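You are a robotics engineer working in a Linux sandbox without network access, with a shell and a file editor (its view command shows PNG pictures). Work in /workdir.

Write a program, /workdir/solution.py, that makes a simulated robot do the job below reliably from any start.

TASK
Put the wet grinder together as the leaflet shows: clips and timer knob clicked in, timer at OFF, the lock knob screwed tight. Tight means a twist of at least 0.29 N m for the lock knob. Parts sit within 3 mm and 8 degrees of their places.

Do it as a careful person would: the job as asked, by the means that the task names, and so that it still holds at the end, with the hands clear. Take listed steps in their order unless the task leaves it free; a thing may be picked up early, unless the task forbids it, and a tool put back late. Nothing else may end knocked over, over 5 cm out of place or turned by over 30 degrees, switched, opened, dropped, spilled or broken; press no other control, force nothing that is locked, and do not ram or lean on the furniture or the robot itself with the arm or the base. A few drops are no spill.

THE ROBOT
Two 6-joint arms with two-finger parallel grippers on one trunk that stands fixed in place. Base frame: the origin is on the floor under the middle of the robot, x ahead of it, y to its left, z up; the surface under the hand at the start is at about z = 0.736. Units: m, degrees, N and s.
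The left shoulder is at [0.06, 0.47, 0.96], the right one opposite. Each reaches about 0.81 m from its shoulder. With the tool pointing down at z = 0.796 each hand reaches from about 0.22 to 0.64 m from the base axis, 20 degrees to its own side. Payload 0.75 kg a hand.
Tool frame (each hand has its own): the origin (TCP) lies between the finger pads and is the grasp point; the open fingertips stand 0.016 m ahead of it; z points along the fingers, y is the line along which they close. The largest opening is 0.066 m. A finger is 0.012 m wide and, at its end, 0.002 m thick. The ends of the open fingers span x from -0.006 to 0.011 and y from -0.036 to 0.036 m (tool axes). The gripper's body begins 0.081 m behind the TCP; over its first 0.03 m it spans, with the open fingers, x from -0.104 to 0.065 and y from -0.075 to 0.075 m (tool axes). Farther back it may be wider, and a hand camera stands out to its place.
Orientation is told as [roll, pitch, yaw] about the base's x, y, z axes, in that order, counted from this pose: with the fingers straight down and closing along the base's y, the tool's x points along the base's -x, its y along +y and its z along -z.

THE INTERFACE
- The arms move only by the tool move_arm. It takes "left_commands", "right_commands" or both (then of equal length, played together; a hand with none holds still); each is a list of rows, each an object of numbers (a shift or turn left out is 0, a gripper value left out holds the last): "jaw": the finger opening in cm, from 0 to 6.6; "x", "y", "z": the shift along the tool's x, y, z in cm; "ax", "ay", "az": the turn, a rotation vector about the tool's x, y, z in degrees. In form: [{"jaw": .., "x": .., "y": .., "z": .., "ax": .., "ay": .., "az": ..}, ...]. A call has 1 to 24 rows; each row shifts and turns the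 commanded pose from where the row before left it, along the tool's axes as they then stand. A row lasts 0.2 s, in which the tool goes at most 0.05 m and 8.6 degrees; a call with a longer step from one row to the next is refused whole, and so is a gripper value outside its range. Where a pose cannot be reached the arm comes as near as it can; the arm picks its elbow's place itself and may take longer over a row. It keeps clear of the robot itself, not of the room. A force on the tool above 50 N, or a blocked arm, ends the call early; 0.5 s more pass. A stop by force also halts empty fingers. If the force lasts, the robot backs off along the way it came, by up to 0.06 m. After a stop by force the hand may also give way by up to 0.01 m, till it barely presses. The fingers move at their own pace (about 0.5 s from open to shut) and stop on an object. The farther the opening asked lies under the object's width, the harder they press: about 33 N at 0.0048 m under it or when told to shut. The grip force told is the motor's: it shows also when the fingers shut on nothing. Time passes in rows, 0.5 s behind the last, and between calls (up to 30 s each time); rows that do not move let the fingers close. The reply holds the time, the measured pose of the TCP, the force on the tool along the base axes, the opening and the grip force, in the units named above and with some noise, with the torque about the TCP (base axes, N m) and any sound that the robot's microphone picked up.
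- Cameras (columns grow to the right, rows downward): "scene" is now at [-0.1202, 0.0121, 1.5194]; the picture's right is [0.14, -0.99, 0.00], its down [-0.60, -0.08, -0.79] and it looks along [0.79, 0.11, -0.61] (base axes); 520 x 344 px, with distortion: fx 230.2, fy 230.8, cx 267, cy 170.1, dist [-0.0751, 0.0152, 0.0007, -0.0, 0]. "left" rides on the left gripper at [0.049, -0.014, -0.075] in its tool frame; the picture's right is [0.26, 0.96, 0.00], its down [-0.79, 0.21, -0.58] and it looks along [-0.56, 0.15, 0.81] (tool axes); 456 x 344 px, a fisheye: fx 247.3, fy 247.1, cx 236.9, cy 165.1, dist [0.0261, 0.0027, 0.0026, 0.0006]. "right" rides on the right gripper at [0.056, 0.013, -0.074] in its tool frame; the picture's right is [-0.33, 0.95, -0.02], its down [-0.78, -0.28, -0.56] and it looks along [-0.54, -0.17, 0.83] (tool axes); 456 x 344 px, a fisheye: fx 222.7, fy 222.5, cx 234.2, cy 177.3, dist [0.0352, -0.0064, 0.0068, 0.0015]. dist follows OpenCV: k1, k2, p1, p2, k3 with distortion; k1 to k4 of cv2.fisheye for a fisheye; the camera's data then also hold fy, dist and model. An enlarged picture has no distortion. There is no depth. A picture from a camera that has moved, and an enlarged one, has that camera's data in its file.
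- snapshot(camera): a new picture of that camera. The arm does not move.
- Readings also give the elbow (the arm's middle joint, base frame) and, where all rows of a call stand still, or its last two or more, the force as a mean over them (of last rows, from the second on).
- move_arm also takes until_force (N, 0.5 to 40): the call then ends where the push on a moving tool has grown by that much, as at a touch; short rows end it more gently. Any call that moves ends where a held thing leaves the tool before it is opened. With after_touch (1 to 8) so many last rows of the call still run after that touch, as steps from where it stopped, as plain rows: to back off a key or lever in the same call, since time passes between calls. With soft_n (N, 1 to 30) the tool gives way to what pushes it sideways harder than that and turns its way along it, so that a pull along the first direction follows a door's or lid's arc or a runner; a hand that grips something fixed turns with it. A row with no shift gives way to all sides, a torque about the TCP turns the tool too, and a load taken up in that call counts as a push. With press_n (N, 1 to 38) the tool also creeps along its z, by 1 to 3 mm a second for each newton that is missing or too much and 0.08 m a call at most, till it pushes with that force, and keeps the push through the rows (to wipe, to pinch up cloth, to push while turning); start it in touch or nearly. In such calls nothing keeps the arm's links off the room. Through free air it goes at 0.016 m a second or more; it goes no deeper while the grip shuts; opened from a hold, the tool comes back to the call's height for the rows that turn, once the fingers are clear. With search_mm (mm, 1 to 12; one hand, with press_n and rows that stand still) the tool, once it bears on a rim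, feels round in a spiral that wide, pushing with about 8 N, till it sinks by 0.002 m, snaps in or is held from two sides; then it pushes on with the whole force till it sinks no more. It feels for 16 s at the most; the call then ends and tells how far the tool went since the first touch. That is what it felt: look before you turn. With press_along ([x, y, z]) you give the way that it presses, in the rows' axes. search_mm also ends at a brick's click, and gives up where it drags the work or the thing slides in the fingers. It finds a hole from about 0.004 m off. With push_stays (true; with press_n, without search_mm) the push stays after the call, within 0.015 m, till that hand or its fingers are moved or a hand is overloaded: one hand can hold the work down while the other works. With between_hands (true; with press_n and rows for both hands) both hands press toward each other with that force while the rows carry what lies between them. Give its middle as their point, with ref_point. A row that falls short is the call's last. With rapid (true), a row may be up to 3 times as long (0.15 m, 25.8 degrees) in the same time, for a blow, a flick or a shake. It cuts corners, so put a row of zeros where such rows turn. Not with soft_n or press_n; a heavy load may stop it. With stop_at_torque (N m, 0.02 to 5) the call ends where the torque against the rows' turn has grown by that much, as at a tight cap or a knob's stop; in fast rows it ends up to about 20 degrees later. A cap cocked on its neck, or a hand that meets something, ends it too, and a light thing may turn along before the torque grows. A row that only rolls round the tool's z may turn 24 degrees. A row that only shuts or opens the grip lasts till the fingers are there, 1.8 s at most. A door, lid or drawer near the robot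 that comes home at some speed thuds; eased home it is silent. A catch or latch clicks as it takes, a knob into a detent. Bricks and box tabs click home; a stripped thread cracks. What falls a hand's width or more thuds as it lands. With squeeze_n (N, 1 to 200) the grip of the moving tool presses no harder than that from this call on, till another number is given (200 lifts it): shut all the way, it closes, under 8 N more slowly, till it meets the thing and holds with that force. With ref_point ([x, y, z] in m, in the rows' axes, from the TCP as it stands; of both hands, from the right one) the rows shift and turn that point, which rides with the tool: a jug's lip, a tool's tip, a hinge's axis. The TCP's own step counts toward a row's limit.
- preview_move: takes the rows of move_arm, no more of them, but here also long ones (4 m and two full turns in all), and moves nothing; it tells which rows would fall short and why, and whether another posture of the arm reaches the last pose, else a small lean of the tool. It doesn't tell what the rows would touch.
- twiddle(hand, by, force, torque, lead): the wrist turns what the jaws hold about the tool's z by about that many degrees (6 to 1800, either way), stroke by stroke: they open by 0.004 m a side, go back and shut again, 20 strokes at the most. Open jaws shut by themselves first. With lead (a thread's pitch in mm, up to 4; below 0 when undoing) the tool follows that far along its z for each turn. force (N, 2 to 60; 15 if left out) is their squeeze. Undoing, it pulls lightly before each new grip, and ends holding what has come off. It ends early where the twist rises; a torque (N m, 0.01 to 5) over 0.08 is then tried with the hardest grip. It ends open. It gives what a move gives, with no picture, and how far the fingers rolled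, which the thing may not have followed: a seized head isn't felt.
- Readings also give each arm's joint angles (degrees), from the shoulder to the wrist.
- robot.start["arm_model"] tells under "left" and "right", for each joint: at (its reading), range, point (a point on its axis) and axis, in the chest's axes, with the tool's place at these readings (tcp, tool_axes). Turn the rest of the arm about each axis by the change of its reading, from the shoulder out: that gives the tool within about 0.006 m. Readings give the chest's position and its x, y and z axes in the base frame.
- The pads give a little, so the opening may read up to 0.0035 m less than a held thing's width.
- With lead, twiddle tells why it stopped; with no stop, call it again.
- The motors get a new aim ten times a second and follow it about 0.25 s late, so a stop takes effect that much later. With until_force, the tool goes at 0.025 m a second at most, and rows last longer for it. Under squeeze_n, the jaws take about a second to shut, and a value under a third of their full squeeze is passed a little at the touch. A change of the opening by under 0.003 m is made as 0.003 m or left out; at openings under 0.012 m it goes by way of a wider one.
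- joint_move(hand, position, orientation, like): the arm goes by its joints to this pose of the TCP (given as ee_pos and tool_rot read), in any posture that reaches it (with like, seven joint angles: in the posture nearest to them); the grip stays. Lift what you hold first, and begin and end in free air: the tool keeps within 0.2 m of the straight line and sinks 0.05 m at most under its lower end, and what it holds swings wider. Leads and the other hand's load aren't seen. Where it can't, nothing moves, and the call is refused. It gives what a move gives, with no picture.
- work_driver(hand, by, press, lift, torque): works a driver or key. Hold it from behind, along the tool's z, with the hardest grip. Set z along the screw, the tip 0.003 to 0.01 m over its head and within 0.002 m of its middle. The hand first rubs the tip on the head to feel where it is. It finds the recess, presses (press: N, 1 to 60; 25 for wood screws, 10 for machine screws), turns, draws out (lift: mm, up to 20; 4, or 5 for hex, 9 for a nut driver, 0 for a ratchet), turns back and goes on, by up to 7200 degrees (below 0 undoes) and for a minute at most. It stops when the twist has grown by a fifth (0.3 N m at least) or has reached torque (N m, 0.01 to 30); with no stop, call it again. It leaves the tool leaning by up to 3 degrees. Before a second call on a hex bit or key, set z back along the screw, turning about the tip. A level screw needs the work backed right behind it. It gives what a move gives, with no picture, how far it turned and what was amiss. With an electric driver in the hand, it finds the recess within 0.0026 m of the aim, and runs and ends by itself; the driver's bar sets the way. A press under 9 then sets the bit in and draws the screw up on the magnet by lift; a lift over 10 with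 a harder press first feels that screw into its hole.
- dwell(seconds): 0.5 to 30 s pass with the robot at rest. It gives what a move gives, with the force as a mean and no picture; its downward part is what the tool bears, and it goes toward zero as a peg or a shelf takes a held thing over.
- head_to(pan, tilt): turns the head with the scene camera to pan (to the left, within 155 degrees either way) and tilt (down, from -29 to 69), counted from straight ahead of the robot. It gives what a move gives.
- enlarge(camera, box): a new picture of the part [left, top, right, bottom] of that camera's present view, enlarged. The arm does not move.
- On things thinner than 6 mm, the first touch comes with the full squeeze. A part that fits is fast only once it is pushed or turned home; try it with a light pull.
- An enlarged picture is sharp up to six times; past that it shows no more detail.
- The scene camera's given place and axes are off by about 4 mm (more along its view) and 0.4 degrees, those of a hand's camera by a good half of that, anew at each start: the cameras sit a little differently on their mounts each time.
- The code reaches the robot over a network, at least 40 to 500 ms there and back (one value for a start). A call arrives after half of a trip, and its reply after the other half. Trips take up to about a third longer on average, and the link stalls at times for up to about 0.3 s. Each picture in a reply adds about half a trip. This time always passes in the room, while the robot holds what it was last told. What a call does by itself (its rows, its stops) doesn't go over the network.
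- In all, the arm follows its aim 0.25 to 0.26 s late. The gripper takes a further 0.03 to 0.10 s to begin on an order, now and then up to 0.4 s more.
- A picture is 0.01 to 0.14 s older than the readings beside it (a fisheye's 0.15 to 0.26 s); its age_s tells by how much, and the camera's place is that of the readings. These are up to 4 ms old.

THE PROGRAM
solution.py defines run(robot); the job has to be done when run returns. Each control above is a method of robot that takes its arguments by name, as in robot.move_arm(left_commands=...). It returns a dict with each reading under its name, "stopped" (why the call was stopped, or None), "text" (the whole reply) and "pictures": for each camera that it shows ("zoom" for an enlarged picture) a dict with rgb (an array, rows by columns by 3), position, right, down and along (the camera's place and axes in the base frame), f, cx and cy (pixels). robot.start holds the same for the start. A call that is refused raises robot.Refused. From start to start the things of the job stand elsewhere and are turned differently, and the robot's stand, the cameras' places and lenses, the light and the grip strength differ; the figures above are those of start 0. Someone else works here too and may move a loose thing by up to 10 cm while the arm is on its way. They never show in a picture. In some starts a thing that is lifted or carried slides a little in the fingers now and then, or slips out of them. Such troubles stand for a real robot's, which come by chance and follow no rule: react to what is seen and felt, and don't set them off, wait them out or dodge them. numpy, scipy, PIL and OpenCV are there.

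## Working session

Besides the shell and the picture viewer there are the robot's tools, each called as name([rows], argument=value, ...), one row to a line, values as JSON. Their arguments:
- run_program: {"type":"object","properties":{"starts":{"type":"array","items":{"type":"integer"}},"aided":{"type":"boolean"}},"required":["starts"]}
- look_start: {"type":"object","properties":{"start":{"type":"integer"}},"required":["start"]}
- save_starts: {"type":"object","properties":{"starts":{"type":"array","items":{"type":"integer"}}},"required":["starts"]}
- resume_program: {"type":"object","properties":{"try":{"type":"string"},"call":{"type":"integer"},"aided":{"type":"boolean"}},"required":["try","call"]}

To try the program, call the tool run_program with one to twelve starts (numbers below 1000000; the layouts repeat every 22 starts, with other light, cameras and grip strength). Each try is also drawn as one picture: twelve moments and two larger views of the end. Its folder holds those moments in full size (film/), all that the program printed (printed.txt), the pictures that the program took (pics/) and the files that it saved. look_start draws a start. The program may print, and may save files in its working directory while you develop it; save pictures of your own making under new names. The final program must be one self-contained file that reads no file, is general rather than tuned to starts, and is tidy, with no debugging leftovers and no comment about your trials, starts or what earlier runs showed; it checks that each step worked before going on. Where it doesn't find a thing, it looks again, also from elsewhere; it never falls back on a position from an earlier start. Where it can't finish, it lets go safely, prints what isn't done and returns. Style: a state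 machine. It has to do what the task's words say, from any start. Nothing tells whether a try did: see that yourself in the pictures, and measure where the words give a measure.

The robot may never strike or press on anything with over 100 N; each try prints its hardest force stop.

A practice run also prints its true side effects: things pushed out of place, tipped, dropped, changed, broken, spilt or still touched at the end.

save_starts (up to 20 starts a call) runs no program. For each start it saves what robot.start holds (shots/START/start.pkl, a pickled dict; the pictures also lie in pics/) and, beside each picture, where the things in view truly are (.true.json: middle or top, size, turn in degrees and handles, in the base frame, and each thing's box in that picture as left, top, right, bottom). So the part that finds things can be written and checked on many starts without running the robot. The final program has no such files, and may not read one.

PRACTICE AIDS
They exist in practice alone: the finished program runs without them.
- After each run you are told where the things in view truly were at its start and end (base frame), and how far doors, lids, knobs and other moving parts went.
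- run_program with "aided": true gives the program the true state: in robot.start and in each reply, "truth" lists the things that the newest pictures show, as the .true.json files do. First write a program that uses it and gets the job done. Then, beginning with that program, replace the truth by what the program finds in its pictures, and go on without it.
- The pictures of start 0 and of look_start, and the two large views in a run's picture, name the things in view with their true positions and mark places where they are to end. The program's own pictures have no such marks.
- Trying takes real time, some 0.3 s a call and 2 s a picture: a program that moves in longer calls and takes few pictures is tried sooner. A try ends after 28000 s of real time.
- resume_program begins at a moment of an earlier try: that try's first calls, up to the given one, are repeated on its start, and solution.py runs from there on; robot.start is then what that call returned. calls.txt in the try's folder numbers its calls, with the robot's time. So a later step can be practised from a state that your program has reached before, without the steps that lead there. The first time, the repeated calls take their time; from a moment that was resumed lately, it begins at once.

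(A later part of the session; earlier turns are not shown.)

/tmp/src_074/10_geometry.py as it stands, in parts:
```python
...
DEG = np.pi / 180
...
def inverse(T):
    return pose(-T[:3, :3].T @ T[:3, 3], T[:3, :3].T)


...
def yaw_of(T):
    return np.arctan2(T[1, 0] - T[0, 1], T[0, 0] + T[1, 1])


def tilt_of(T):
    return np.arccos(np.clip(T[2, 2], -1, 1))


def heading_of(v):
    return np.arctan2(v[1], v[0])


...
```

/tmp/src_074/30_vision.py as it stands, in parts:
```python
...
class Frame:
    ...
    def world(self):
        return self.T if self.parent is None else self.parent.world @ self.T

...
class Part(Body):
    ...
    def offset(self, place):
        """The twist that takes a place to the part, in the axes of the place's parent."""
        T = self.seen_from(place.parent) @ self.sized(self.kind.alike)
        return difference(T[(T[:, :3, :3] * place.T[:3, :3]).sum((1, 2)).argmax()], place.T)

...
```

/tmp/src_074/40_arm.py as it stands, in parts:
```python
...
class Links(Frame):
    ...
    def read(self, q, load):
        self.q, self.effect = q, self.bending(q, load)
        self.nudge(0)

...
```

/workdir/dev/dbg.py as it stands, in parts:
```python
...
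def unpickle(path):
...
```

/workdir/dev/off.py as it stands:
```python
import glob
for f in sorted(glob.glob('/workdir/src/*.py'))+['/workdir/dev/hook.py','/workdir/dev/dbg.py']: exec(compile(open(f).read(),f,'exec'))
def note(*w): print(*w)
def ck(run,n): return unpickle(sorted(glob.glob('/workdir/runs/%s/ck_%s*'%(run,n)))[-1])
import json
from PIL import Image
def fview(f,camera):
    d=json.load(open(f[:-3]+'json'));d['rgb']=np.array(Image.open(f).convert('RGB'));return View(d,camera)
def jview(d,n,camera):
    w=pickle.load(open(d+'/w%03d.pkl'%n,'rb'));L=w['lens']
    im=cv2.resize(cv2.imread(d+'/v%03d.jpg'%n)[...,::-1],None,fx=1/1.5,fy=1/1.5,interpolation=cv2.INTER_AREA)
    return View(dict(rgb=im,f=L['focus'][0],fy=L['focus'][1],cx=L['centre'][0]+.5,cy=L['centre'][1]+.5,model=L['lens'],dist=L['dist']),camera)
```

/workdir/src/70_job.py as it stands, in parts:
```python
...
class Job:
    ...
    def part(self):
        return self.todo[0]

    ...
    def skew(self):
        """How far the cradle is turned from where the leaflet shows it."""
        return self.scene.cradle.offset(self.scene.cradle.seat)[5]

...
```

run_program(starts=[108,109,110,111,112,113])

```text
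start 108: the program ran to its end; ended at 1174 s after 629 calls; force stops 1, the hardest at 50 N; side effects: none; picture: runs/076_start108/film.png
truly, at the start (base frame, m): grinder motor base middle [0.566, -0.02, 0.843], turned -78.0 degrees; drive coupling middle [0.417, -0.205, 0.753], turned -47.0 degrees; grinder drum middle [0.388, 0.289, 0.792], turned 112.0 degrees; seal collar middle [0.405, -0.272, 0.752], turned 162.0 degrees; roller cradle middle [0.689, -0.275, 0.778], turned -69.0 degrees; roller stone middle [0.573, -0.208, 0.774], turned 97.0 degrees; batter wiper middle [0.716, -0.414, 0.768], turned -175.0 degrees; roller stone middle [0.578, -0.325, 0.774], turned 92.0 degrees; batter wiper middle [0.612, -0.418, 0.768], turned -153.0 degrees; pressure sleeve middle [0.551, 0.395, 0.758], turned -71.0 degrees; thrust washer middle [0.447, -0.341, 0.752], turned -125.0 degrees; drum cover middle [0.749, 0.274, 0.761], turned -33.0 degrees; axle clip middle [0.501, -0.235, 0.752], turned -176.0 degrees; axle clip middle [0.488, -0.307, 0.759], turned 91.0 degrees; lock knob middle [0.415, -0.433, 0.761], turned -52.0 degrees; timer knob middle [0.508, -0.365, 0.759], turned -103.0 degrees
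truly, at the end (base frame, m): grinder motor base middle [0.444, -0.007, 0.843], turned -75.0 degrees; grinder drum middle [0.464, -0.002, 0.872], turned 43.0 degrees; roller cradle middle [0.463, -0.002, 0.88], turned -74.0 degrees; roller stone middle [0.475, -0.044, 0.868], turned 106.0 degrees; batter wiper middle [0.521, 0.014, 0.877], turned -74.0 degrees; roller stone middle [0.452, 0.038, 0.868], turned 106.0 degrees; batter wiper middle [0.405, -0.019, 0.877], turned 106.0 degrees; pressure sleeve middle [0.464, -0.002, 0.92], turned -137.0 degrees; thrust washer middle [0.463, -0.002, 0.933], turned -148.0 degrees; drum cover middle [0.464, -0.003, 0.92], turned -46.0 degrees; axle clip middle [0.444, 0.066, 0.886], turned -75.0 degrees; axle clip middle [0.483, -0.071, 0.886], turned 112.0 degrees; lock knob middle [0.464, -0.002, 0.951], turned -36.0 degrees; timer knob middle [0.367, -0.092, 0.831], turned -76.0 degrees
the right arm was stopped: stopped in row 4 (right hand): the held thing left the tool; the commanded pose is now the measured one
the cradle has slipped out of the fingers
the timer knob is not where it was
The grinder is put together.
left: []

start 109: the program ran to its end; ended at 1122 s after 542 calls; force stops 0; side effects: none; picture: runs/076_start109/film.png
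truly, at the start (base frame, m): grinder motor base middle [0.439, -0.055, 0.845], turned -90.0 degrees; drive coupling middle [0.299, -0.282, 0.751], turned 119.0 degrees; grinder drum middle [0.286, 0.204, 0.789], turned 153.0 degrees; seal collar middle [0.311, -0.358, 0.75], turned 112.0 degrees; roller cradle middle [0.568, -0.281, 0.777], turned -86.0 degrees; roller stone middle [0.388, -0.238, 0.773], turned -126.0 degrees; batter wiper middle [0.562, -0.419, 0.766], turned -69.0 degrees; roller stone middle [0.463, -0.369, 0.773], turned -80.0 degrees; batter wiper middle [0.485, -0.425, 0.766], turned 108.0 degrees; pressure sleeve middle [0.403, 0.32, 0.753], turned 170.0 degrees; thrust washer middle [0.324, -0.399, 0.749], turned -126.0 degrees; drum cover middle [0.609, 0.245, 0.756], turned -103.0 degrees; axle clip middle [0.354, -0.345, 0.75], turned 35.0 degrees; axle clip middle [0.404, -0.368, 0.75], turned 142.0 degrees; lock knob middle [0.349, -0.467, 0.759], turned 106.0 degrees; timer knob middle [0.375, -0.407, 0.757], turned -56.0 degrees
truly, at the end (base frame, m): grinder motor base middle [0.365, -0.037, 0.845], turned -89.0 degrees; grinder drum middle [0.387, -0.037, 0.875], turned -163.0 degrees; seal collar middle [0.387, -0.036, 0.884], turned 88.0 degrees; roller cradle middle [0.387, -0.036, 0.884], turned -89.0 degrees; roller stone middle [0.386, 0.011, 0.872], turned 91.0 degrees; batter wiper middle [0.45, -0.035, 0.881], turned -89.0 degrees; roller stone middle [0.387, -0.083, 0.872], turned -88.0 degrees; batter wiper middle [0.323, -0.037, 0.881], turned 91.0 degrees; pressure sleeve middle [0.387, -0.036, 0.926], turned -168.0 degrees; thrust washer middle [0.387, -0.036, 0.94], turned -23.0 degrees; drum cover middle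 [0.387, -0.037, 0.927], turned -130.0 degrees; axle clip middle [0.387, -0.111, 0.891], turned 95.0 degrees; axle clip middle [0.386, 0.039, 0.891], turned -89.0 degrees; lock knob middle [0.387, -0.036, 0.959], turned -156.0 degrees; timer knob middle [0.264, -0.103, 0.832], turned -89.0 degrees; parts board middle [0.463, -0.363, 0.741], turned -84.0 degrees
the right arm was stopped: stopped in row 5 (right hand): the held thing left the tool; the commanded pose is now the measured one
the washer has slipped out of the fingers
the lock knob is not where it was
The grinder is put together.
left: []

start 110: the program ran to its end; ended at 1199 s after 598 calls; force stops 0; side effects: none; picture: runs/076_start110/film.png
truly, at the start (base frame, m): grinder motor base middle [0.596, 0.03, 0.845], turned -89.0 degrees; drive coupling middle [0.418, -0.153, 0.751], turned 49.0 degrees; grinder drum middle [0.5, 0.331, 0.791], turned 11.0 degrees; seal collar middle [0.384, -0.247, 0.75], turned -4.0 degrees; roller cradle middle [0.687, -0.236, 0.778], turned 76.0 degrees; roller stone middle [0.562, -0.151, 0.773], turned 152.0 degrees; batter wiper middle [0.704, -0.355, 0.767], turned 80.0 degrees; roller stone middle [0.557, -0.284, 0.773], turned 85.0 degrees; batter wiper middle [0.514, -0.353, 0.767], turned 113.0 degrees; thrust washer middle [0.4, -0.288, 0.75], turned -83.0 degrees; drum cover middle [0.767, 0.286, 0.759], turned -15.0 degrees; axle clip middle [0.439, -0.21, 0.75], turned 93.0 degrees; axle clip middle [0.478, -0.256, 0.75], turned -153.0 degrees; lock knob middle [0.419, -0.365, 0.76], turned -104.0 degrees; timer knob middle [0.45, -0.307, 0.758], turned 152.0 degrees; parts board middle [0.558, -0.279, 0.743], turned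 -93.0 degrees
truly, at the end (base frame, m): grinder motor base middle [0.416, 0.0, 0.845], turned -97.0 degrees; grinder drum middle [0.438, -0.002, 0.875], turned -47.0 degrees; seal collar middle [0.438, -0.002, 0.883], turned -4.0 degrees; roller cradle middle [0.437, -0.002, 0.883], turned -98.0 degrees; roller stone middle [0.444, 0.044, 0.871], turned 82.0 degrees; batter wiper middle [0.375, 0.007, 0.88], turned 81.0 degrees; roller stone middle [0.431, -0.048, 0.871], turned 82.0 degrees; batter wiper middle [0.499, -0.011, 0.88], turned -98.0 degrees; pressure sleeve middle [0.437, -0.002, 0.925], turned 172.0 degrees; thrust washer middle [0.437, -0.002, 0.939], turned -93.0 degrees; drum cover middle [0.439, -0.002, 0.925], turned -88.0 degrees; axle clip middle [0.427, -0.075, 0.89], turned 82.0 degrees; axle clip middle [0.447, 0.071, 0.89], turned -98.0 degrees; lock knob middle [0.437, -0.002, 0.957], turned -16.0 degrees; timer knob middle [0.309, -0.051, 0.833], turned -96.0 degrees
the left arm was stopped: stopped in row 7 (left hand): the held thing left the tool; the commanded pose is now the measured one
the cover has slipped out of the fingers
The grinder is put together.
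left: []

start 111: the program ran to its end; ended at 1252 s after 619 calls; force stops 0; side effects: none; picture: runs/076_start111/film.png
truly, at the start (base frame, m): grinder motor base middle [0.552, 0.001, 0.847], turned 101.0 degrees; drive coupling middle [0.389, -0.302, 0.754], turned -85.0 degrees; grinder drum middle [0.405, 0.322, 0.793], turned 167.0 degrees; seal collar middle [0.489, -0.312, 0.753], turned 4.0 degrees; roller cradle middle [0.688, -0.251, 0.78], turned -126.0 degrees; roller stone middle [0.552, -0.254, 0.776], turned -76.0 degrees; batter wiper middle [0.709, -0.368, 0.769], turned 136.0 degrees; roller stone middle [0.573, -0.351, 0.775], turned 104.0 degrees; batter wiper middle [0.587, -0.411, 0.769], turned 87.0 degrees; pressure sleeve middle [0.528, 0.381, 0.758], turned -163.0 degrees; thrust washer middle [0.439, -0.411, 0.752], turned 4.0 degrees; drum cover middle [0.682, 0.271, 0.761], turned 150.0 degrees; axle clip middle [0.443, -0.353, 0.753], turned -46.0 degrees; axle clip middle [0.545, -0.443, 0.753], turned 51.0 degrees; lock knob middle [0.438, -0.49, 0.762], turned 125.0 degrees; timer knob middle [0.508, -0.374, 0.76], turned 121.0 degrees
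truly, at the end (base frame, m): grinder motor base middle [0.445, 0.005, 0.847], turned 100.0 degrees; grinder drum middle [0.424, 0.002, 0.877], turned 120.0 degrees; seal collar middle [0.425, 0.001, 0.886], turned 9.0 degrees; roller cradle middle [0.425, 0.002, 0.885], turned 100.0 degrees; roller stone middle [0.433, -0.042, 0.873], turned -80.0 degrees; batter wiper middle [0.487, 0.013, 0.882], turned -80.0 degrees; roller stone middle [0.417, 0.046, 0.873], turned 100.0 degrees; batter wiper middle [0.363, -0.009, 0.882], turned 100.0 degrees; pressure sleeve middle [0.425, 0.002, 0.927], turned 146.0 degrees; thrust washer middle [0.424, 0.001, 0.941], turned 85.0 degrees; drum cover middle [0.424, 0.002, 0.928], turned 115.0 degrees; axle clip middle [0.412, 0.075, 0.892], turned -81.0 degrees; axle clip middle [0.438, -0.071, 0.892], turned 105.0 degrees; lock knob middle [0.424, 0.002, 0.96], turned -72.0 degrees; timer knob middle [0.532, 0.087, 0.835], turned 101.0 degrees
the lock knob is not where it was
The grinder is put together.
left: []

start 112: the program ran to its end; ended at 1116 s after 532 calls; force stops 0; side effects: none; picture: runs/076_start112/film.png
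truly, at the start (base frame, m): grinder motor base middle [0.48, 0.014, 0.843], turned -76.0 degrees; drive coupling middle [0.381, -0.2, 0.754], turned 27.0 degrees; grinder drum middle [0.37, 0.306, 0.792], turned -174.0 degrees; seal collar middle [0.484, -0.307, 0.753], turned 82.0 degrees; roller cradle middle [0.668, -0.265, 0.779], turned 63.0 degrees; roller stone middle [0.556, -0.18, 0.775], turned 118.0 degrees; batter wiper middle [0.662, -0.382, 0.768], turned -79.0 degrees; roller stone middle [0.556, -0.313, 0.775], turned -90.0 degrees; batter wiper middle [0.536, -0.388, 0.768], turned 55.0 degrees; thrust washer middle [0.409, -0.269, 0.752], turned 30.0 degrees; drum cover middle [0.641, 0.303, 0.761], turned -139.0 degrees; axle clip middle [0.449, -0.212, 0.759], turned 47.0 degrees; axle clip middle [0.505, -0.254, 0.753], turned 51.0 degrees; lock knob middle [0.424, -0.411, 0.761], turned -63.0 degrees; timer knob middle [0.459, -0.361, 0.76], turned 51.0 degrees; parts board middle [0.554, -0.308, 0.745], turned -90.0 degrees
truly, at the end (base frame, m): grinder motor base middle [0.407, -0.001, 0.843], turned -79.0 degrees; grinder drum middle [0.428, 0.003, 0.871], turned -159.0 degrees; seal collar middle [0.428, 0.003, 0.88], turned 130.0 degrees; roller cradle middle [0.427, 0.003, 0.879], turned 101.0 degrees; roller stone middle [0.435, -0.039, 0.868], turned 101.0 degrees; batter wiper middle [0.487, 0.014, 0.876], turned -80.0 degrees; roller stone middle [0.42, 0.044, 0.868], turned -79.0 degrees; batter wiper middle [0.369, -0.009, 0.876], turned 102.0 degrees; pressure sleeve middle [0.427, 0.003, 0.919], turned -79.0 degrees; thrust washer middle [0.427, 0.003, 0.933], turned 89.0 degrees; drum cover middle [0.428, 0.003,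 0.92], turned -159.0 degrees; axle clip middle [0.441, -0.066, 0.886], turned 98.0 degrees; axle clip middle [0.414, 0.072, 0.886], turned -76.0 degrees; lock knob middle [0.427, 0.003, 0.95], turned -95.0 degrees; timer knob middle [0.325, -0.08, 0.831], turned -79.0 degrees
The grinder is put together.
left: []

start 113: the program ran to its end; ended at 1401 s after 683 calls; force stops 1, the hardest at 50 N; side effects: none; picture: runs/076_start113/film.png
truly, at the start (base frame, m): grinder motor base middle [0.494, 0.064, 0.842], turned -95.0 degrees; drive coupling middle [0.353, -0.15, 0.751], turned -120.0 degrees; grinder drum middle [0.415, 0.338, 0.788], turned 175.0 degrees; seal collar middle [0.431, -0.219, 0.75], turned 115.0 degrees; roller cradle middle [0.615, -0.176, 0.777], turned -112.0 degrees; roller stone middle [0.502, -0.141, 0.773], turned 90.0 degrees; batter wiper middle [0.636, -0.309, 0.766], turned -58.0 degrees; roller stone middle [0.506, -0.248, 0.773], turned 94.0 degrees; batter wiper middle [0.533, -0.322, 0.766], turned 124.0 degrees; pressure sleeve middle [0.606, 0.347, 0.754], turned -131.0 degrees; thrust washer middle [0.348, -0.293, 0.75], turned -64.0 degrees; drum cover middle [0.731, 0.309, 0.757], turned -74.0 degrees; axle clip middle [0.415, -0.151, 0.757], turned 103.0 degrees; axle clip middle [0.354, -0.235, 0.75], turned -158.0 degrees; lock knob middle [0.371, -0.386, 0.759], turned 3.0 degrees; timer knob middle [0.415, -0.281, 0.757], turned -51.0 degrees
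truly, at the end (base frame, m): grinder motor base middle [0.403, 0.036, 0.842], turned -97.0 degrees; grinder drum middle [0.424, 0.034, 0.871], turned 133.0 degrees; roller cradle middle [0.424, 0.033, 0.879], turned -98.0 degrees; roller stone middle [0.43, 0.078, 0.867], turned 82.0 degrees; batter wiper middle [0.484, 0.025, 0.876], turned -98.0 degrees; roller stone middle [0.418, -0.012, 0.867], turned 82.0 degrees; batter wiper middle [0.363, 0.042, 0.876], turned 81.0 degrees; pressure sleeve middle [0.424, 0.033, 0.919], turned -168.0 degrees; thrust washer middle [0.424, 0.033, 0.933], turned -111.0 degrees; drum cover middle [0.424, 0.034, 0.92], turned -102.0 degrees; axle clip middle [0.414, -0.038, 0.885], turned -98.0 degrees; axle clip middle [0.434, 0.104, 0.885], turned -97.0 degrees; lock knob middle [0.424, 0.034, 0.951], turned 91.0 degrees; timer knob middle [0.299, -0.015, 0.83], turned -94.0 degrees
The grinder is put together.
left: []
```

```bash
cd /workdir && for s in 108 109 110 111 112 113; do echo == $s; grep -E "seated clip|clicked|SOUND|snug|TROUBLE|stopped" runs/076_start$s/log.txt | cut -c1-140; done; grep -h " found " runs/076*/log.txt | awk '{print $4,$5,$6}' | sort -k3 -n -r | head -8
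```

```text
== 108
156 272s TROUBLE the right arm was stopped: stopped in row 4 (right hand): the held thing left the tool; the commanded pose is now the measu
156 272s TROUBLE the cradle has slipped out of the fingers
255 465s seated clip True [1.6, -0.4, 0.2, -0.3, -0.3, 4.7]
262 474s SOUND ['heard: snap']
265 476s clicked True True [1.5, -0.4, 0.7, -0.7, -0.8, 5.4]
307 561s SOUND ['heard: snap']
311 564s seated clip True [1.0, 1.0, 0.0, 0.6, 0.1, 1.1]
588 1113s the left arm was stopped: stopped in row 2 (left hand): the force on the tool pa
596 1126s TROUBLE the timer knob is not where it was
619 1160s SOUND ['heard: snap']
== 109
211 450s snug 1 -1.3 [0.2, -1.8, 0.6] [-11.0, -20.6, 1.5]
212 451s snug 3 2.8 [-2.1, 1.8, 0.6] [-11.6, -20.2, 1.6]
218 458s seated clip True [1.0, 0.1, 1.4, 0.2, -0.3, 3.3]
224 472s SOUND ['heard: snap']
228 476s clicked True True [0.4, 0.3, 1.6, 0.3, 0.4, 4.1]
258 537s snug 1 -0.821 [0.1, 1.4, 1.8] [7.4, 9.1, 11.4]
259 539s snug 3 -0.39 [0.7, 1.4, 1.6] [-3.5, 0.2, 7.4]
260 540s snug 5 2.4 [2.4, -1.0, 1.8] [-7.8, -4.7, 5.5]
266 546s seated clip True [-1.2, -1.6, 2.3, -0.1, 0.0, -0.5]
271 560s SOUND ['heard: snap']
275 564s clicked True True [-0.4, -0.5, 2.2, -0.7, 0.2, -0.1]
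362 733s TROUBLE the right arm was stopped: stopped in row 5 (right hand): the held thing left the tool; the commanded pose is now the measu
362 733s TROUBLE the washer has slipped out of the fingers
389 779s TROUBLE the lock knob is not where it was
533 1111s SOUND ['heard: snap']
== 110
228 474s snug 1 1.4 [-1.0, -1.0, -2.0] [12.2, 15.0, -4.0]
234 479s seated clip True [-0.7, 0.3, 0.7, 0.2, 0.4, 4.9]
246 508s SOUND ['heard: snap']
250 512s clicked True True [-1.2, 0.2, 1.4, 0.1, 1.2, 2.4]
279 568s snug 1 0.278 [0.132, -0.304, 0.546] [8.2, 11.7, -2.4]
280 569s snug 3 0.714 [0.457, -0.804, 0.338] [1.2, 5.5, 1.1]
286 576s seated clip True [-0.2, -0.0, 0.0, -0.2, -0.2, 2.9]
298 604s SOUND ['heard: snap']
302 608s clicked True True [0.4, -0.0, 1.1, -1.3, -0.0, 2.0]
537 1098s TROUBLE the left arm was stopped: stopped in row 7 (left hand): the held thing left the tool; the commanded pose is now the measur
537 1098s TROUBLE the cover has slipped out of the fingers
588 1185s SOUND ['heard: snap']
== 111
225 480s snug 1 1.4 [-1.4, -0.4, -0.6] [18.0, 26.8, 1.0]
231 485s seated clip True [-0.7, 1.0, 0.1, 0.2, -0.2, 1.3]
244 514s SOUND ['heard: snap']
248 517s clicked True True [0.217, 0.393, 0.002, 0.236, -0.042, 0.88]
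284 595s snug 1 1.5 [0.7, -1.6, -0.7] [18.2, 22.9, -1.3]
290 600s seated clip True [1.3, -0.8, 0.1, 0.0, 0.2, 1.0]
304 624s clicked False True [1.3, -0.1, 0.3, -1.0, 0.7, 3.0]
317 651s SOUND ['heard: snap']
320 654s clicked True True [1.0, 0.6, 2.6, 0.7, 0.7, 5.0]
421 845s TROUBLE the lock knob is not where it was
610 1239s SOUND ['heard: snap']
== 112
213 450s seated clip True [-0.7, 0.8, 2.7, 0.2, 0.0, 1.9]
220 468s SOUND ['heard: snap']
223 470s clicked True True [-0.4, 0.5, 2.4, 0.5, 1.0, 2.6]
240 502s snug 1 2.0 [0.7, 1.9, -0.8] [-8.9, -9.4, -4.5]
246 508s seated clip True [0.18, -0.741, 0.08, 0.185, 0.315, -0.418]
252 517s SOUND ['heard: snap']
255 520s clicked True True [-0.2, -0.4, 0.1, 0.5, -0.4, -1.2]
522 1101s SOUND ['heard: snap']
== 113
220 465s snug 1 1.7 [1.1, 1.5, -2.2] [-15.7, -20.2, 0.5]
227 473s seated clip True [1.5, -0.4, 0.3, 0.3, -0.0, 4.6]
246 505s clicked False False [1.7, 0.4, 0.9, 0.5, -0.2, 2.6]
281 569s SOUND ['heard: snap']
281 569s the right arm was stopped: stopped in row 2 (right hand): the force on the tool 
285 573s clicked True True [1.5, 0.7, 2.2, 0.3, 0.6, -0.2]
345 693s snug 1 1.0 [-0.7, -1.4, 1.5] [18.9, -23.9, -0.3]
351 699s seated clip True [-0.7, -0.1, 1.7, 0.1, -0.5, 2.1]
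368 733s clicked False True [-0.8, -0.6, 1.8, -0.6, -0.7, 3.3]
391 777s SOUND ['heard: snap']
394 780s clicked True True [-0.5, 0.8, 2.3, -0.5, -3.2, 1.5]
674 1388s SOUND ['heard: snap']
lock knob 0.781
lock knob 0.774
lock knob 0.77
timer knob 0.765
lock knob 0.764
lock knob 0.764
lock knob 0.751
timer knob 0.745
```

```bash
cd /workdir && grep -n "ALLOWANCES" -B1 -A3 src/20_models.py src/30_vision.py | head -20; grep -n "def clip_shape" -A22 src/20_models.py; grep -n "def clip_holds" -A12 src/20_models.py; cat > /tmp/a.py <<'EOF'
exec(open('/workdir/dev/off.py').read())
import os,re
rows=[]
for run in sorted(glob.glob('/workdir/runs/07[1346]_start*')+glob.glob('/workdir/runs/06[05]_start*')):
    fs=sorted(glob.glob(run+'/ck_*_release_clip.pkl'))
    for f in fs:
        n=int(os.path.basename(f)[3:6])
        ins=[g for g in sorted(glob.glob(run+'/ck_*_insert_clip.pkl')) if g<f][-1]
        ch=[g for g in sorted(glob.glob(run+'/ck_*_choose_clip.pkl')) if int(os.path.basename(g)[3:6])>n][0]
        A,B,C=unpickle(ins),unpickle(f),unpickle(ch)
        y=[X.part.offset(X.part.seat)[5]/DEG for X in (A,B,C)]
        cy=[X.skew()/DEG for X in (A,B,C)]
        wy=[yaw_of(X.part.world@inverse(A.part.world))/DEG for X in (B,C)]
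        rel=(heading_of(A.part.seat.at-A.scene.cradle.at)-heading_of(A.scene.cradle.at-A.arm.shoulder.at))/DEG
        print(os.path.basename(run),n,A.arm.side[0],'yaw',np.round(y,1),'cradle moved %.1f'%(cy[2]-cy[0]),'clip moved',np.round(wy,1),'rel %.0f'%((rel+180)%360-180),'tilt %.0f'%(180-tilt_of(A.arm.hand.world)/DEG))
EOF
python /tmp/a.py
```

```text
src/20_models.py-34-ACROSS = rot_y(np.pi / 2)
src/20_models.py:35:ALLOWANCES = {"stone": pose((MM, 0, 0)),  # its axle has to pass the cradle's hub
src/20_models.py-36-              "clip": pose((-0.5 * MM, 0, 0)) @ about(0.012 * UP, rot_y(-3 * DEG))}  # it is to lean on its stone and not away
src/20_models.py-37-
src/20_models.py-38-
--
src/30_vision.py-96-        """The pose in which it is best put into its seat."""
src/30_vision.py:97:        return self.seat.world @ ALLOWANCES.get(self.name, np.eye(4))
src/30_vision.py-98-
src/30_vision.py-99-    @property
src/30_vision.py-100-    def entry(self):
71:def clip_shape():
72-    return Shape(box(-4.6, 4.6, -12.4, 12.4, 11.6, 22.8),
73-                 loft((0, -2.4, 2.4, -4.1, 4.1), (1.5, -2.4, 2.4, -5, 5), (11.6, -2.4, 2.4, -5, 5)))
74-
75-
76-def wiper_shape():
77-    return Shape(box(-8.1, -4.1, -10, 10, 0, 42.1), box(4.1, 8.1, -10, 10, 0, 42.1),
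78-                 box(-4.1, 4.1, -10, -6.1, 0, 42.1), box(-4.1, 4.1, 6.1, 10, 0, 42.1),
79-                 box(8.1, 42, -1.7, 1.7, 0, 33.9), box(8.1, 24, -7.5, 7.5, 0, 2.5))
80-
81-
82-def lock_shape():
83-    return Shape(Round(0, 14.7, 10.7), Round(14.7, 26.2, 19.6), Round(26.2, 28, 19.6, 13.8))
84-
85-
86-def cover_shape():
87-    return Shape(Round(0, 6.5, 89, bore=86, drawn=False), Round(6.5, 9, 96.2, bore=23.4), Round(9, 25, 26.5, bore=23.4))
88-
89-
90-def timer_shape():
91-    return Shape(Round(0, 10.4, 16.8), box(-15.4, 15.4, -5.3, 5.3, 10.4, 24.2), box(2.7, 13.5, -1.3, 1.3, 24.2, 24.4))
92-
93-
113:def clip_holds():
114-    """Holds on the ends of a clip's head; the slanting ones stay clear of what the clip may lie on."""
115-    slanting = [(a, np.cos(a * DEG), np.sin(a * DEG)) for a in (*range(8, 33, 4), *range(50, 131, 10))]
116-    return holds((0, 0, 19.5), 24.9, 16, 4, depth=4.5) + [
117-        Hold((s * (min(3.6 - 4.9 * abs(cos), 2.6) - 3 * sin), 0, 17.2 + 3.8 * cos), 24.9, s * a, depth=3,
118-             cost=20 * (a > 32))
119-        for a, cos, sin in slanting for s in (-1, 1)]
120-
121-
122-def wiper_holds():
123-    """Holds on the sides of a wiper's socket and, less firm, on its front and back above the blade."""
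124-    return [h for across in (0, 180) for h in holds((0, 0, 34), 20, 50, across=across, depth=9)] + [
125-        Hold((0, -s * a / 12, 39), 16.2, a, 90 * s, depth=3, cost=2) for a in range(-50, 51, 10) for s in (-1, 1)]
060_start46 206 r yaw [ 0.4 -0.1  2.3] cradle moved -0.4 clip moved [-0.5  1.7] rel 17 tilt 35
060_start46 253 r yaw [0.  0.2 3.1] cradle moved -0.3 clip moved [   0.2 -177.2] rel -158 tilt 2Traceback (most recent call last):
  File "/tmp/a.py", line 11, in <module>
    y=[X.part.offset(X.part.seat)[5]/DEG for X in (A,B,C)]
       ~~~~~~~~~~~~~^^^^^^^^^^^^^
  File "/workdir/src/30_vision.py", line 86, in offset
    T = self.seen_from(place.parent) @ self.sized(self.kind.alike)
                       ^^^^^^^^^^^^
AttributeError: 'NoneType' object has no attribute 'parent'
```

```bash
cd /workdir && sed -i 's/^        y=\[X.part.offset/        if C.part.seat is None: C.todo.insert(0,C.scene.parts[A.scene.parts.index(A.part)])\n        y=[X.part.offset/' /tmp/a.py && python /tmp/a.py
```

```text
060_start46 206 r yaw [ 0.4 -0.1  2.3] cradle moved -0.4 clip moved [-0.5  1.7] rel 17 tilt 35
060_start46 253 r yaw [0.  0.2 3.1] cradle moved -0.3 clip moved [   0.2 -177.2] rel -158 tilt 2
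060_start47 223 l yaw [0.1 0.1 0.4] cradle moved 1.2 clip moved [0.  1.4] rel -32 tilt 30
060_start47 287 l yaw [-0.4  0.3  2.5] cradle moved 1.0 clip moved [0.7 4. ] rel -60 tilt 30
060_start52 251 l yaw [ 0.   0.  -0.2] cradle moved -0.1 clip moved [-0.  -0.3] rel 123 tilt 22
060_start52 451 l yaw [0.  0.2 1.1] cradle moved -1.3 clip moved [0.2 0. ] rel -97 tilt 34
060_start59 258 l yaw [ 0.  -0.  -1.1] cradle moved -0.2 clip moved [-0.  -1.2] rel 136 tilt 26
060_start59 304 l yaw [-0.1  0.3  0.3] cradle moved 0.9 clip moved [0.4 1.4] rel -45 tilt 27
060_start64 239 r yaw [0.2 0.  0.1] cradle moved -0.6 clip moved [-0.2 -0.4] rel 11 tilt 33
060_start64 310 r yaw [-0.  -0.3 -0.4] cradle moved -1.4 clip moved [ -0.3 178.4] rel 23 tilt 34
065_start66 236 l yaw [-0.2  0.1  3.2] cradle moved -0.4 clip moved [0.3 3.1] rel -41 tilt 36
065_start66 295 l yaw [ 0.1 -0.1 -0.5] cradle moved -0.1 clip moved [-0.2 -0.4] rel 33 tilt 31
065_start67 225 r yaw [ 0.   0.2 -4. ] cradle moved -0.3 clip moved [ 0.2 -4.3] rel -11 tilt 36
065_start67 282 r yaw [ 0.  -0.4  0.5] cradle moved -1.2 clip moved [-0.4 -0.6] rel 33 tilt 31
065_start70 225 r yaw [-0.   0.1  0.1] cradle moved -0.3 clip moved [ 0.2 -0.1] rel -39 tilt 34
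065_start70 264 r yaw [0.  0.1 2.6] cradle moved 0.3 clip moved [0.  2.9] rel 22 tilt 32
065_start71 202 r yaw [ 0.2  0.1 -0.5] cradle moved -0.5 clip moved [-0.1 -1.1] rel 37 tilt 34
065_start71 239 l yaw [-0.   0.2  1. ] cradle moved 0.3 clip moved [0.2 1.2] rel -34 tilt 30
065_start72 208 l yaw [-0.3 -0.  -3.7] cradle moved -1.0 clip moved [ 0.3 -4.3] rel 13 tilt 27
065_start72 266 l yaw [-0.1 -0.   2.7] cradle moved 1.6 clip moved [0.  4.5] rel -48 tilt 31
065_start73 217 r yaw [ 0.2 -0.3  0.2] cradle moved -2.0 clip moved [-0.5 -1.8] rel 36 tilt 33
065_start73 247 r yaw [ 0.1 -0.1 -0. ] cradle moved 0.7 clip moved [  -0.2 -179.5] rel -176 tilt 4
071_start75 188 r yaw [ 0.   0.1 -3.1] cradle moved -0.8 clip moved [  0.1 176. ] rel 149 tilt 8
071_start75 216 r yaw [-0.   0.3  0.1] cradle moved 1.6 clip moved [   0.4 -178.5] rel -33 tilt 31
071_start76 201 r yaw [ 0.4  0.1 -1.9] cradle moved 0.3 clip moved [-0.2 -2.1] rel -101 tilt 29
071_start76 244 r yaw [-0.1 -0.2  4. ] cradle moved 0.6 clip moved [-0.   4.6] rel 80 tilt 29
071_start77 241 r yaw [-0.3  0.2  0.1] cradle moved -0.8 clip moved [ 0.4 -0.2] rel 23 tilt 35
071_start77 298 r yaw [-0.2  0.6  0.2] cradle moved 0.1 clip moved [0.7 0.5] rel -33 tilt 35
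071_start78 195 r yaw [-0.2 -0.  -0.4] cradle moved 0.1 clip moved [ 0.2 -0.1] rel 44 tilt 34
071_start78 245 r yaw [-0.2 -0.1 -0. ] cradle moved 0.6 clip moved [0.1 0.7] rel -15 tilt 33
071_start79 200 r yaw [-0.1 -0.3 -0.9] cradle moved -0.4 clip moved [-0.2 -1.3] rel 36 tilt 30
071_start79 294 r yaw [-0.   0.2  0.9] cradle moved -0.8 clip moved [0.2 0.4] rel -68 tilt 30
071_start80 236 r yaw [-0.2 -0.3 -0.4] cradle moved -0.1 clip moved [-0.1 -0.4] rel -37 tilt 36
071_start80 276 r yaw [ 0.1  0.1 -0.5] cradle moved -0.0 clip moved [ -0.  179.4] rel 23 tilt 35
073_start82 232 l yaw [-0.2  0.3  0.7] cradle moved 1.6 clip moved [0.5 2.4] rel -25 tilt 34
073_start82 287 r yaw [-0.1 -0.1  0.2] cradle moved 0.1 clip moved [0.  0.3] rel 175 tilt 2
073_start83 254 r yaw [0.1 0.  0.1] cradle moved -1.9 clip moved [-0.1 -1.9] rel 41 tilt 33
073_start83 307 l yaw [-0.3  0.2 -0.8] cradle moved 0.7 clip moved [0.5 0.2] rel -35 tilt 29
073_start87 204 r yaw [-0.1  0.4  2.5] cradle moved -0.3 clip moved [0.5 2.2] rel -94 tilt 23
073_start87 249 r yaw [-0.   0.1  0.5] cradle moved -0.1 clip moved [0.1 0.5] rel 87 tilt 24
073_start95 308 r yaw [-0.2 -0.1  0.8] cradle moved -1.0 clip moved [0.1 0.2] rel 43 tilt 30
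073_start95 334 r yaw [-0.  -0.1  2.9] cradle moved 0.1 clip moved [  -0.1 -177. ] rel -137 tilt 12
074_start106 195 r yaw [-0.1  0.1 -0.4] cradle moved 0.8 clip moved [   0.2 -179.4] rel 159 tilt 3
074_start106 214 r yaw [-0.3 -0.2 -0.1] cradle moved -0.1 clip moved [ 0.  -0.1] rel -20 tilt 30
074_start107 344 r yaw [-0.  -0.1 -1.1] cradle moved 0.4 clip moved [-0.  -0.7] rel 111 tilt 28
074_start84 241 r yaw [-0.  -0.3 -0.6] cradle moved 0.0 clip moved [ -0.3 179.4] rel 159 tilt 6
074_start84 272 r yaw [ 0.1 -0.2 -1.4] cradle moved 0.9 clip moved [-0.3 -0.8] rel -21 tilt 30
074_start85 210 r yaw [-0.1 -0.  -0. ] cradle moved -0.1 clip moved [ 0.  -0.1] rel -136 tilt 18
074_start85 247 r yaw [-0.2  0.1  0.9] cradle moved 0.1 clip moved [0.3 1.1] rel 44 tilt 28
074_start86 277 r yaw [ 0.1 -0.2  0.9] cradle moved -1.0 clip moved [-0.3 -0. ] rel 10 tilt 35
074_start86 373 r yaw [-0.2 -0.3 -0.6] cradle moved 0.5 clip moved [  -0.  -179.9] rel 152 tilt 4
074_start98 225 r yaw [-0.2  0.1 -3. ] cradle moved -0.0 clip moved [ 0.3 -2.8] rel -138 tilt 23
074_start98 313 r yaw [ 0.  -0.3 -1.9] cradle moved -0.6 clip moved [-0.3 -2.6] rel 38 tilt 27
076_start108 249 r yaw [-0.2 -0.1  4.7] cradle moved -0.9 clip moved [   0.1 -176.1] rel -171 tilt 3
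076_start108 307 r yaw [-0.1 -0.1  1.1] cradle moved 0.3 clip moved [0.  1.5] rel 23 tilt 32
076_start109 212 r yaw [-0.   0.2  3.3] cradle moved 0.4 clip moved [0.2 3.7] rel -95 tilt 28
076_start109 260 r yaw [-0.1 -0.5 -0.5] cradle moved 0.3 clip moved [-0.4  0.1] rel 86 tilt 27
076_start110 228 r yaw [0.1 0.1 4.9] cradle moved -0.1 clip moved [-0.   4.4] rel -20 tilt 39
076_start110 280 r yaw [0.1 0.  2.9] cradle moved -0.5 clip moved [-0.1  2.3] rel 29 tilt 35
076_start111 225 r yaw [0.1 0.1 1.3] cradle moved -1.0 clip moved [0.  0.2] rel -39 tilt 34
076_start111 284 r yaw [-0.1  0.   1. ] cradle moved -1.4 clip moved [ 0.2 -0. ] rel 35 tilt 34
076_start112 207 r yaw [-0.2 -0.2  1.9] cradle moved -1.6 clip moved [0.1 0.6] rel 34 tilt 31
076_start112 240 r yaw [-0.2  0.1 -0.4] cradle moved -0.3 clip moved [  0.3 179.5] rel -150 tilt 1
076_start113 220 r yaw [0.  0.  4.6] cradle moved 1.2 clip moved [-0.   5.9] rel -151 tilt 3
076_start113 345 l yaw [ 0.  -0.1  2.1] cradle moved -1.8 clip moved [-0.1 -0.1] rel 60 tilt 31
```

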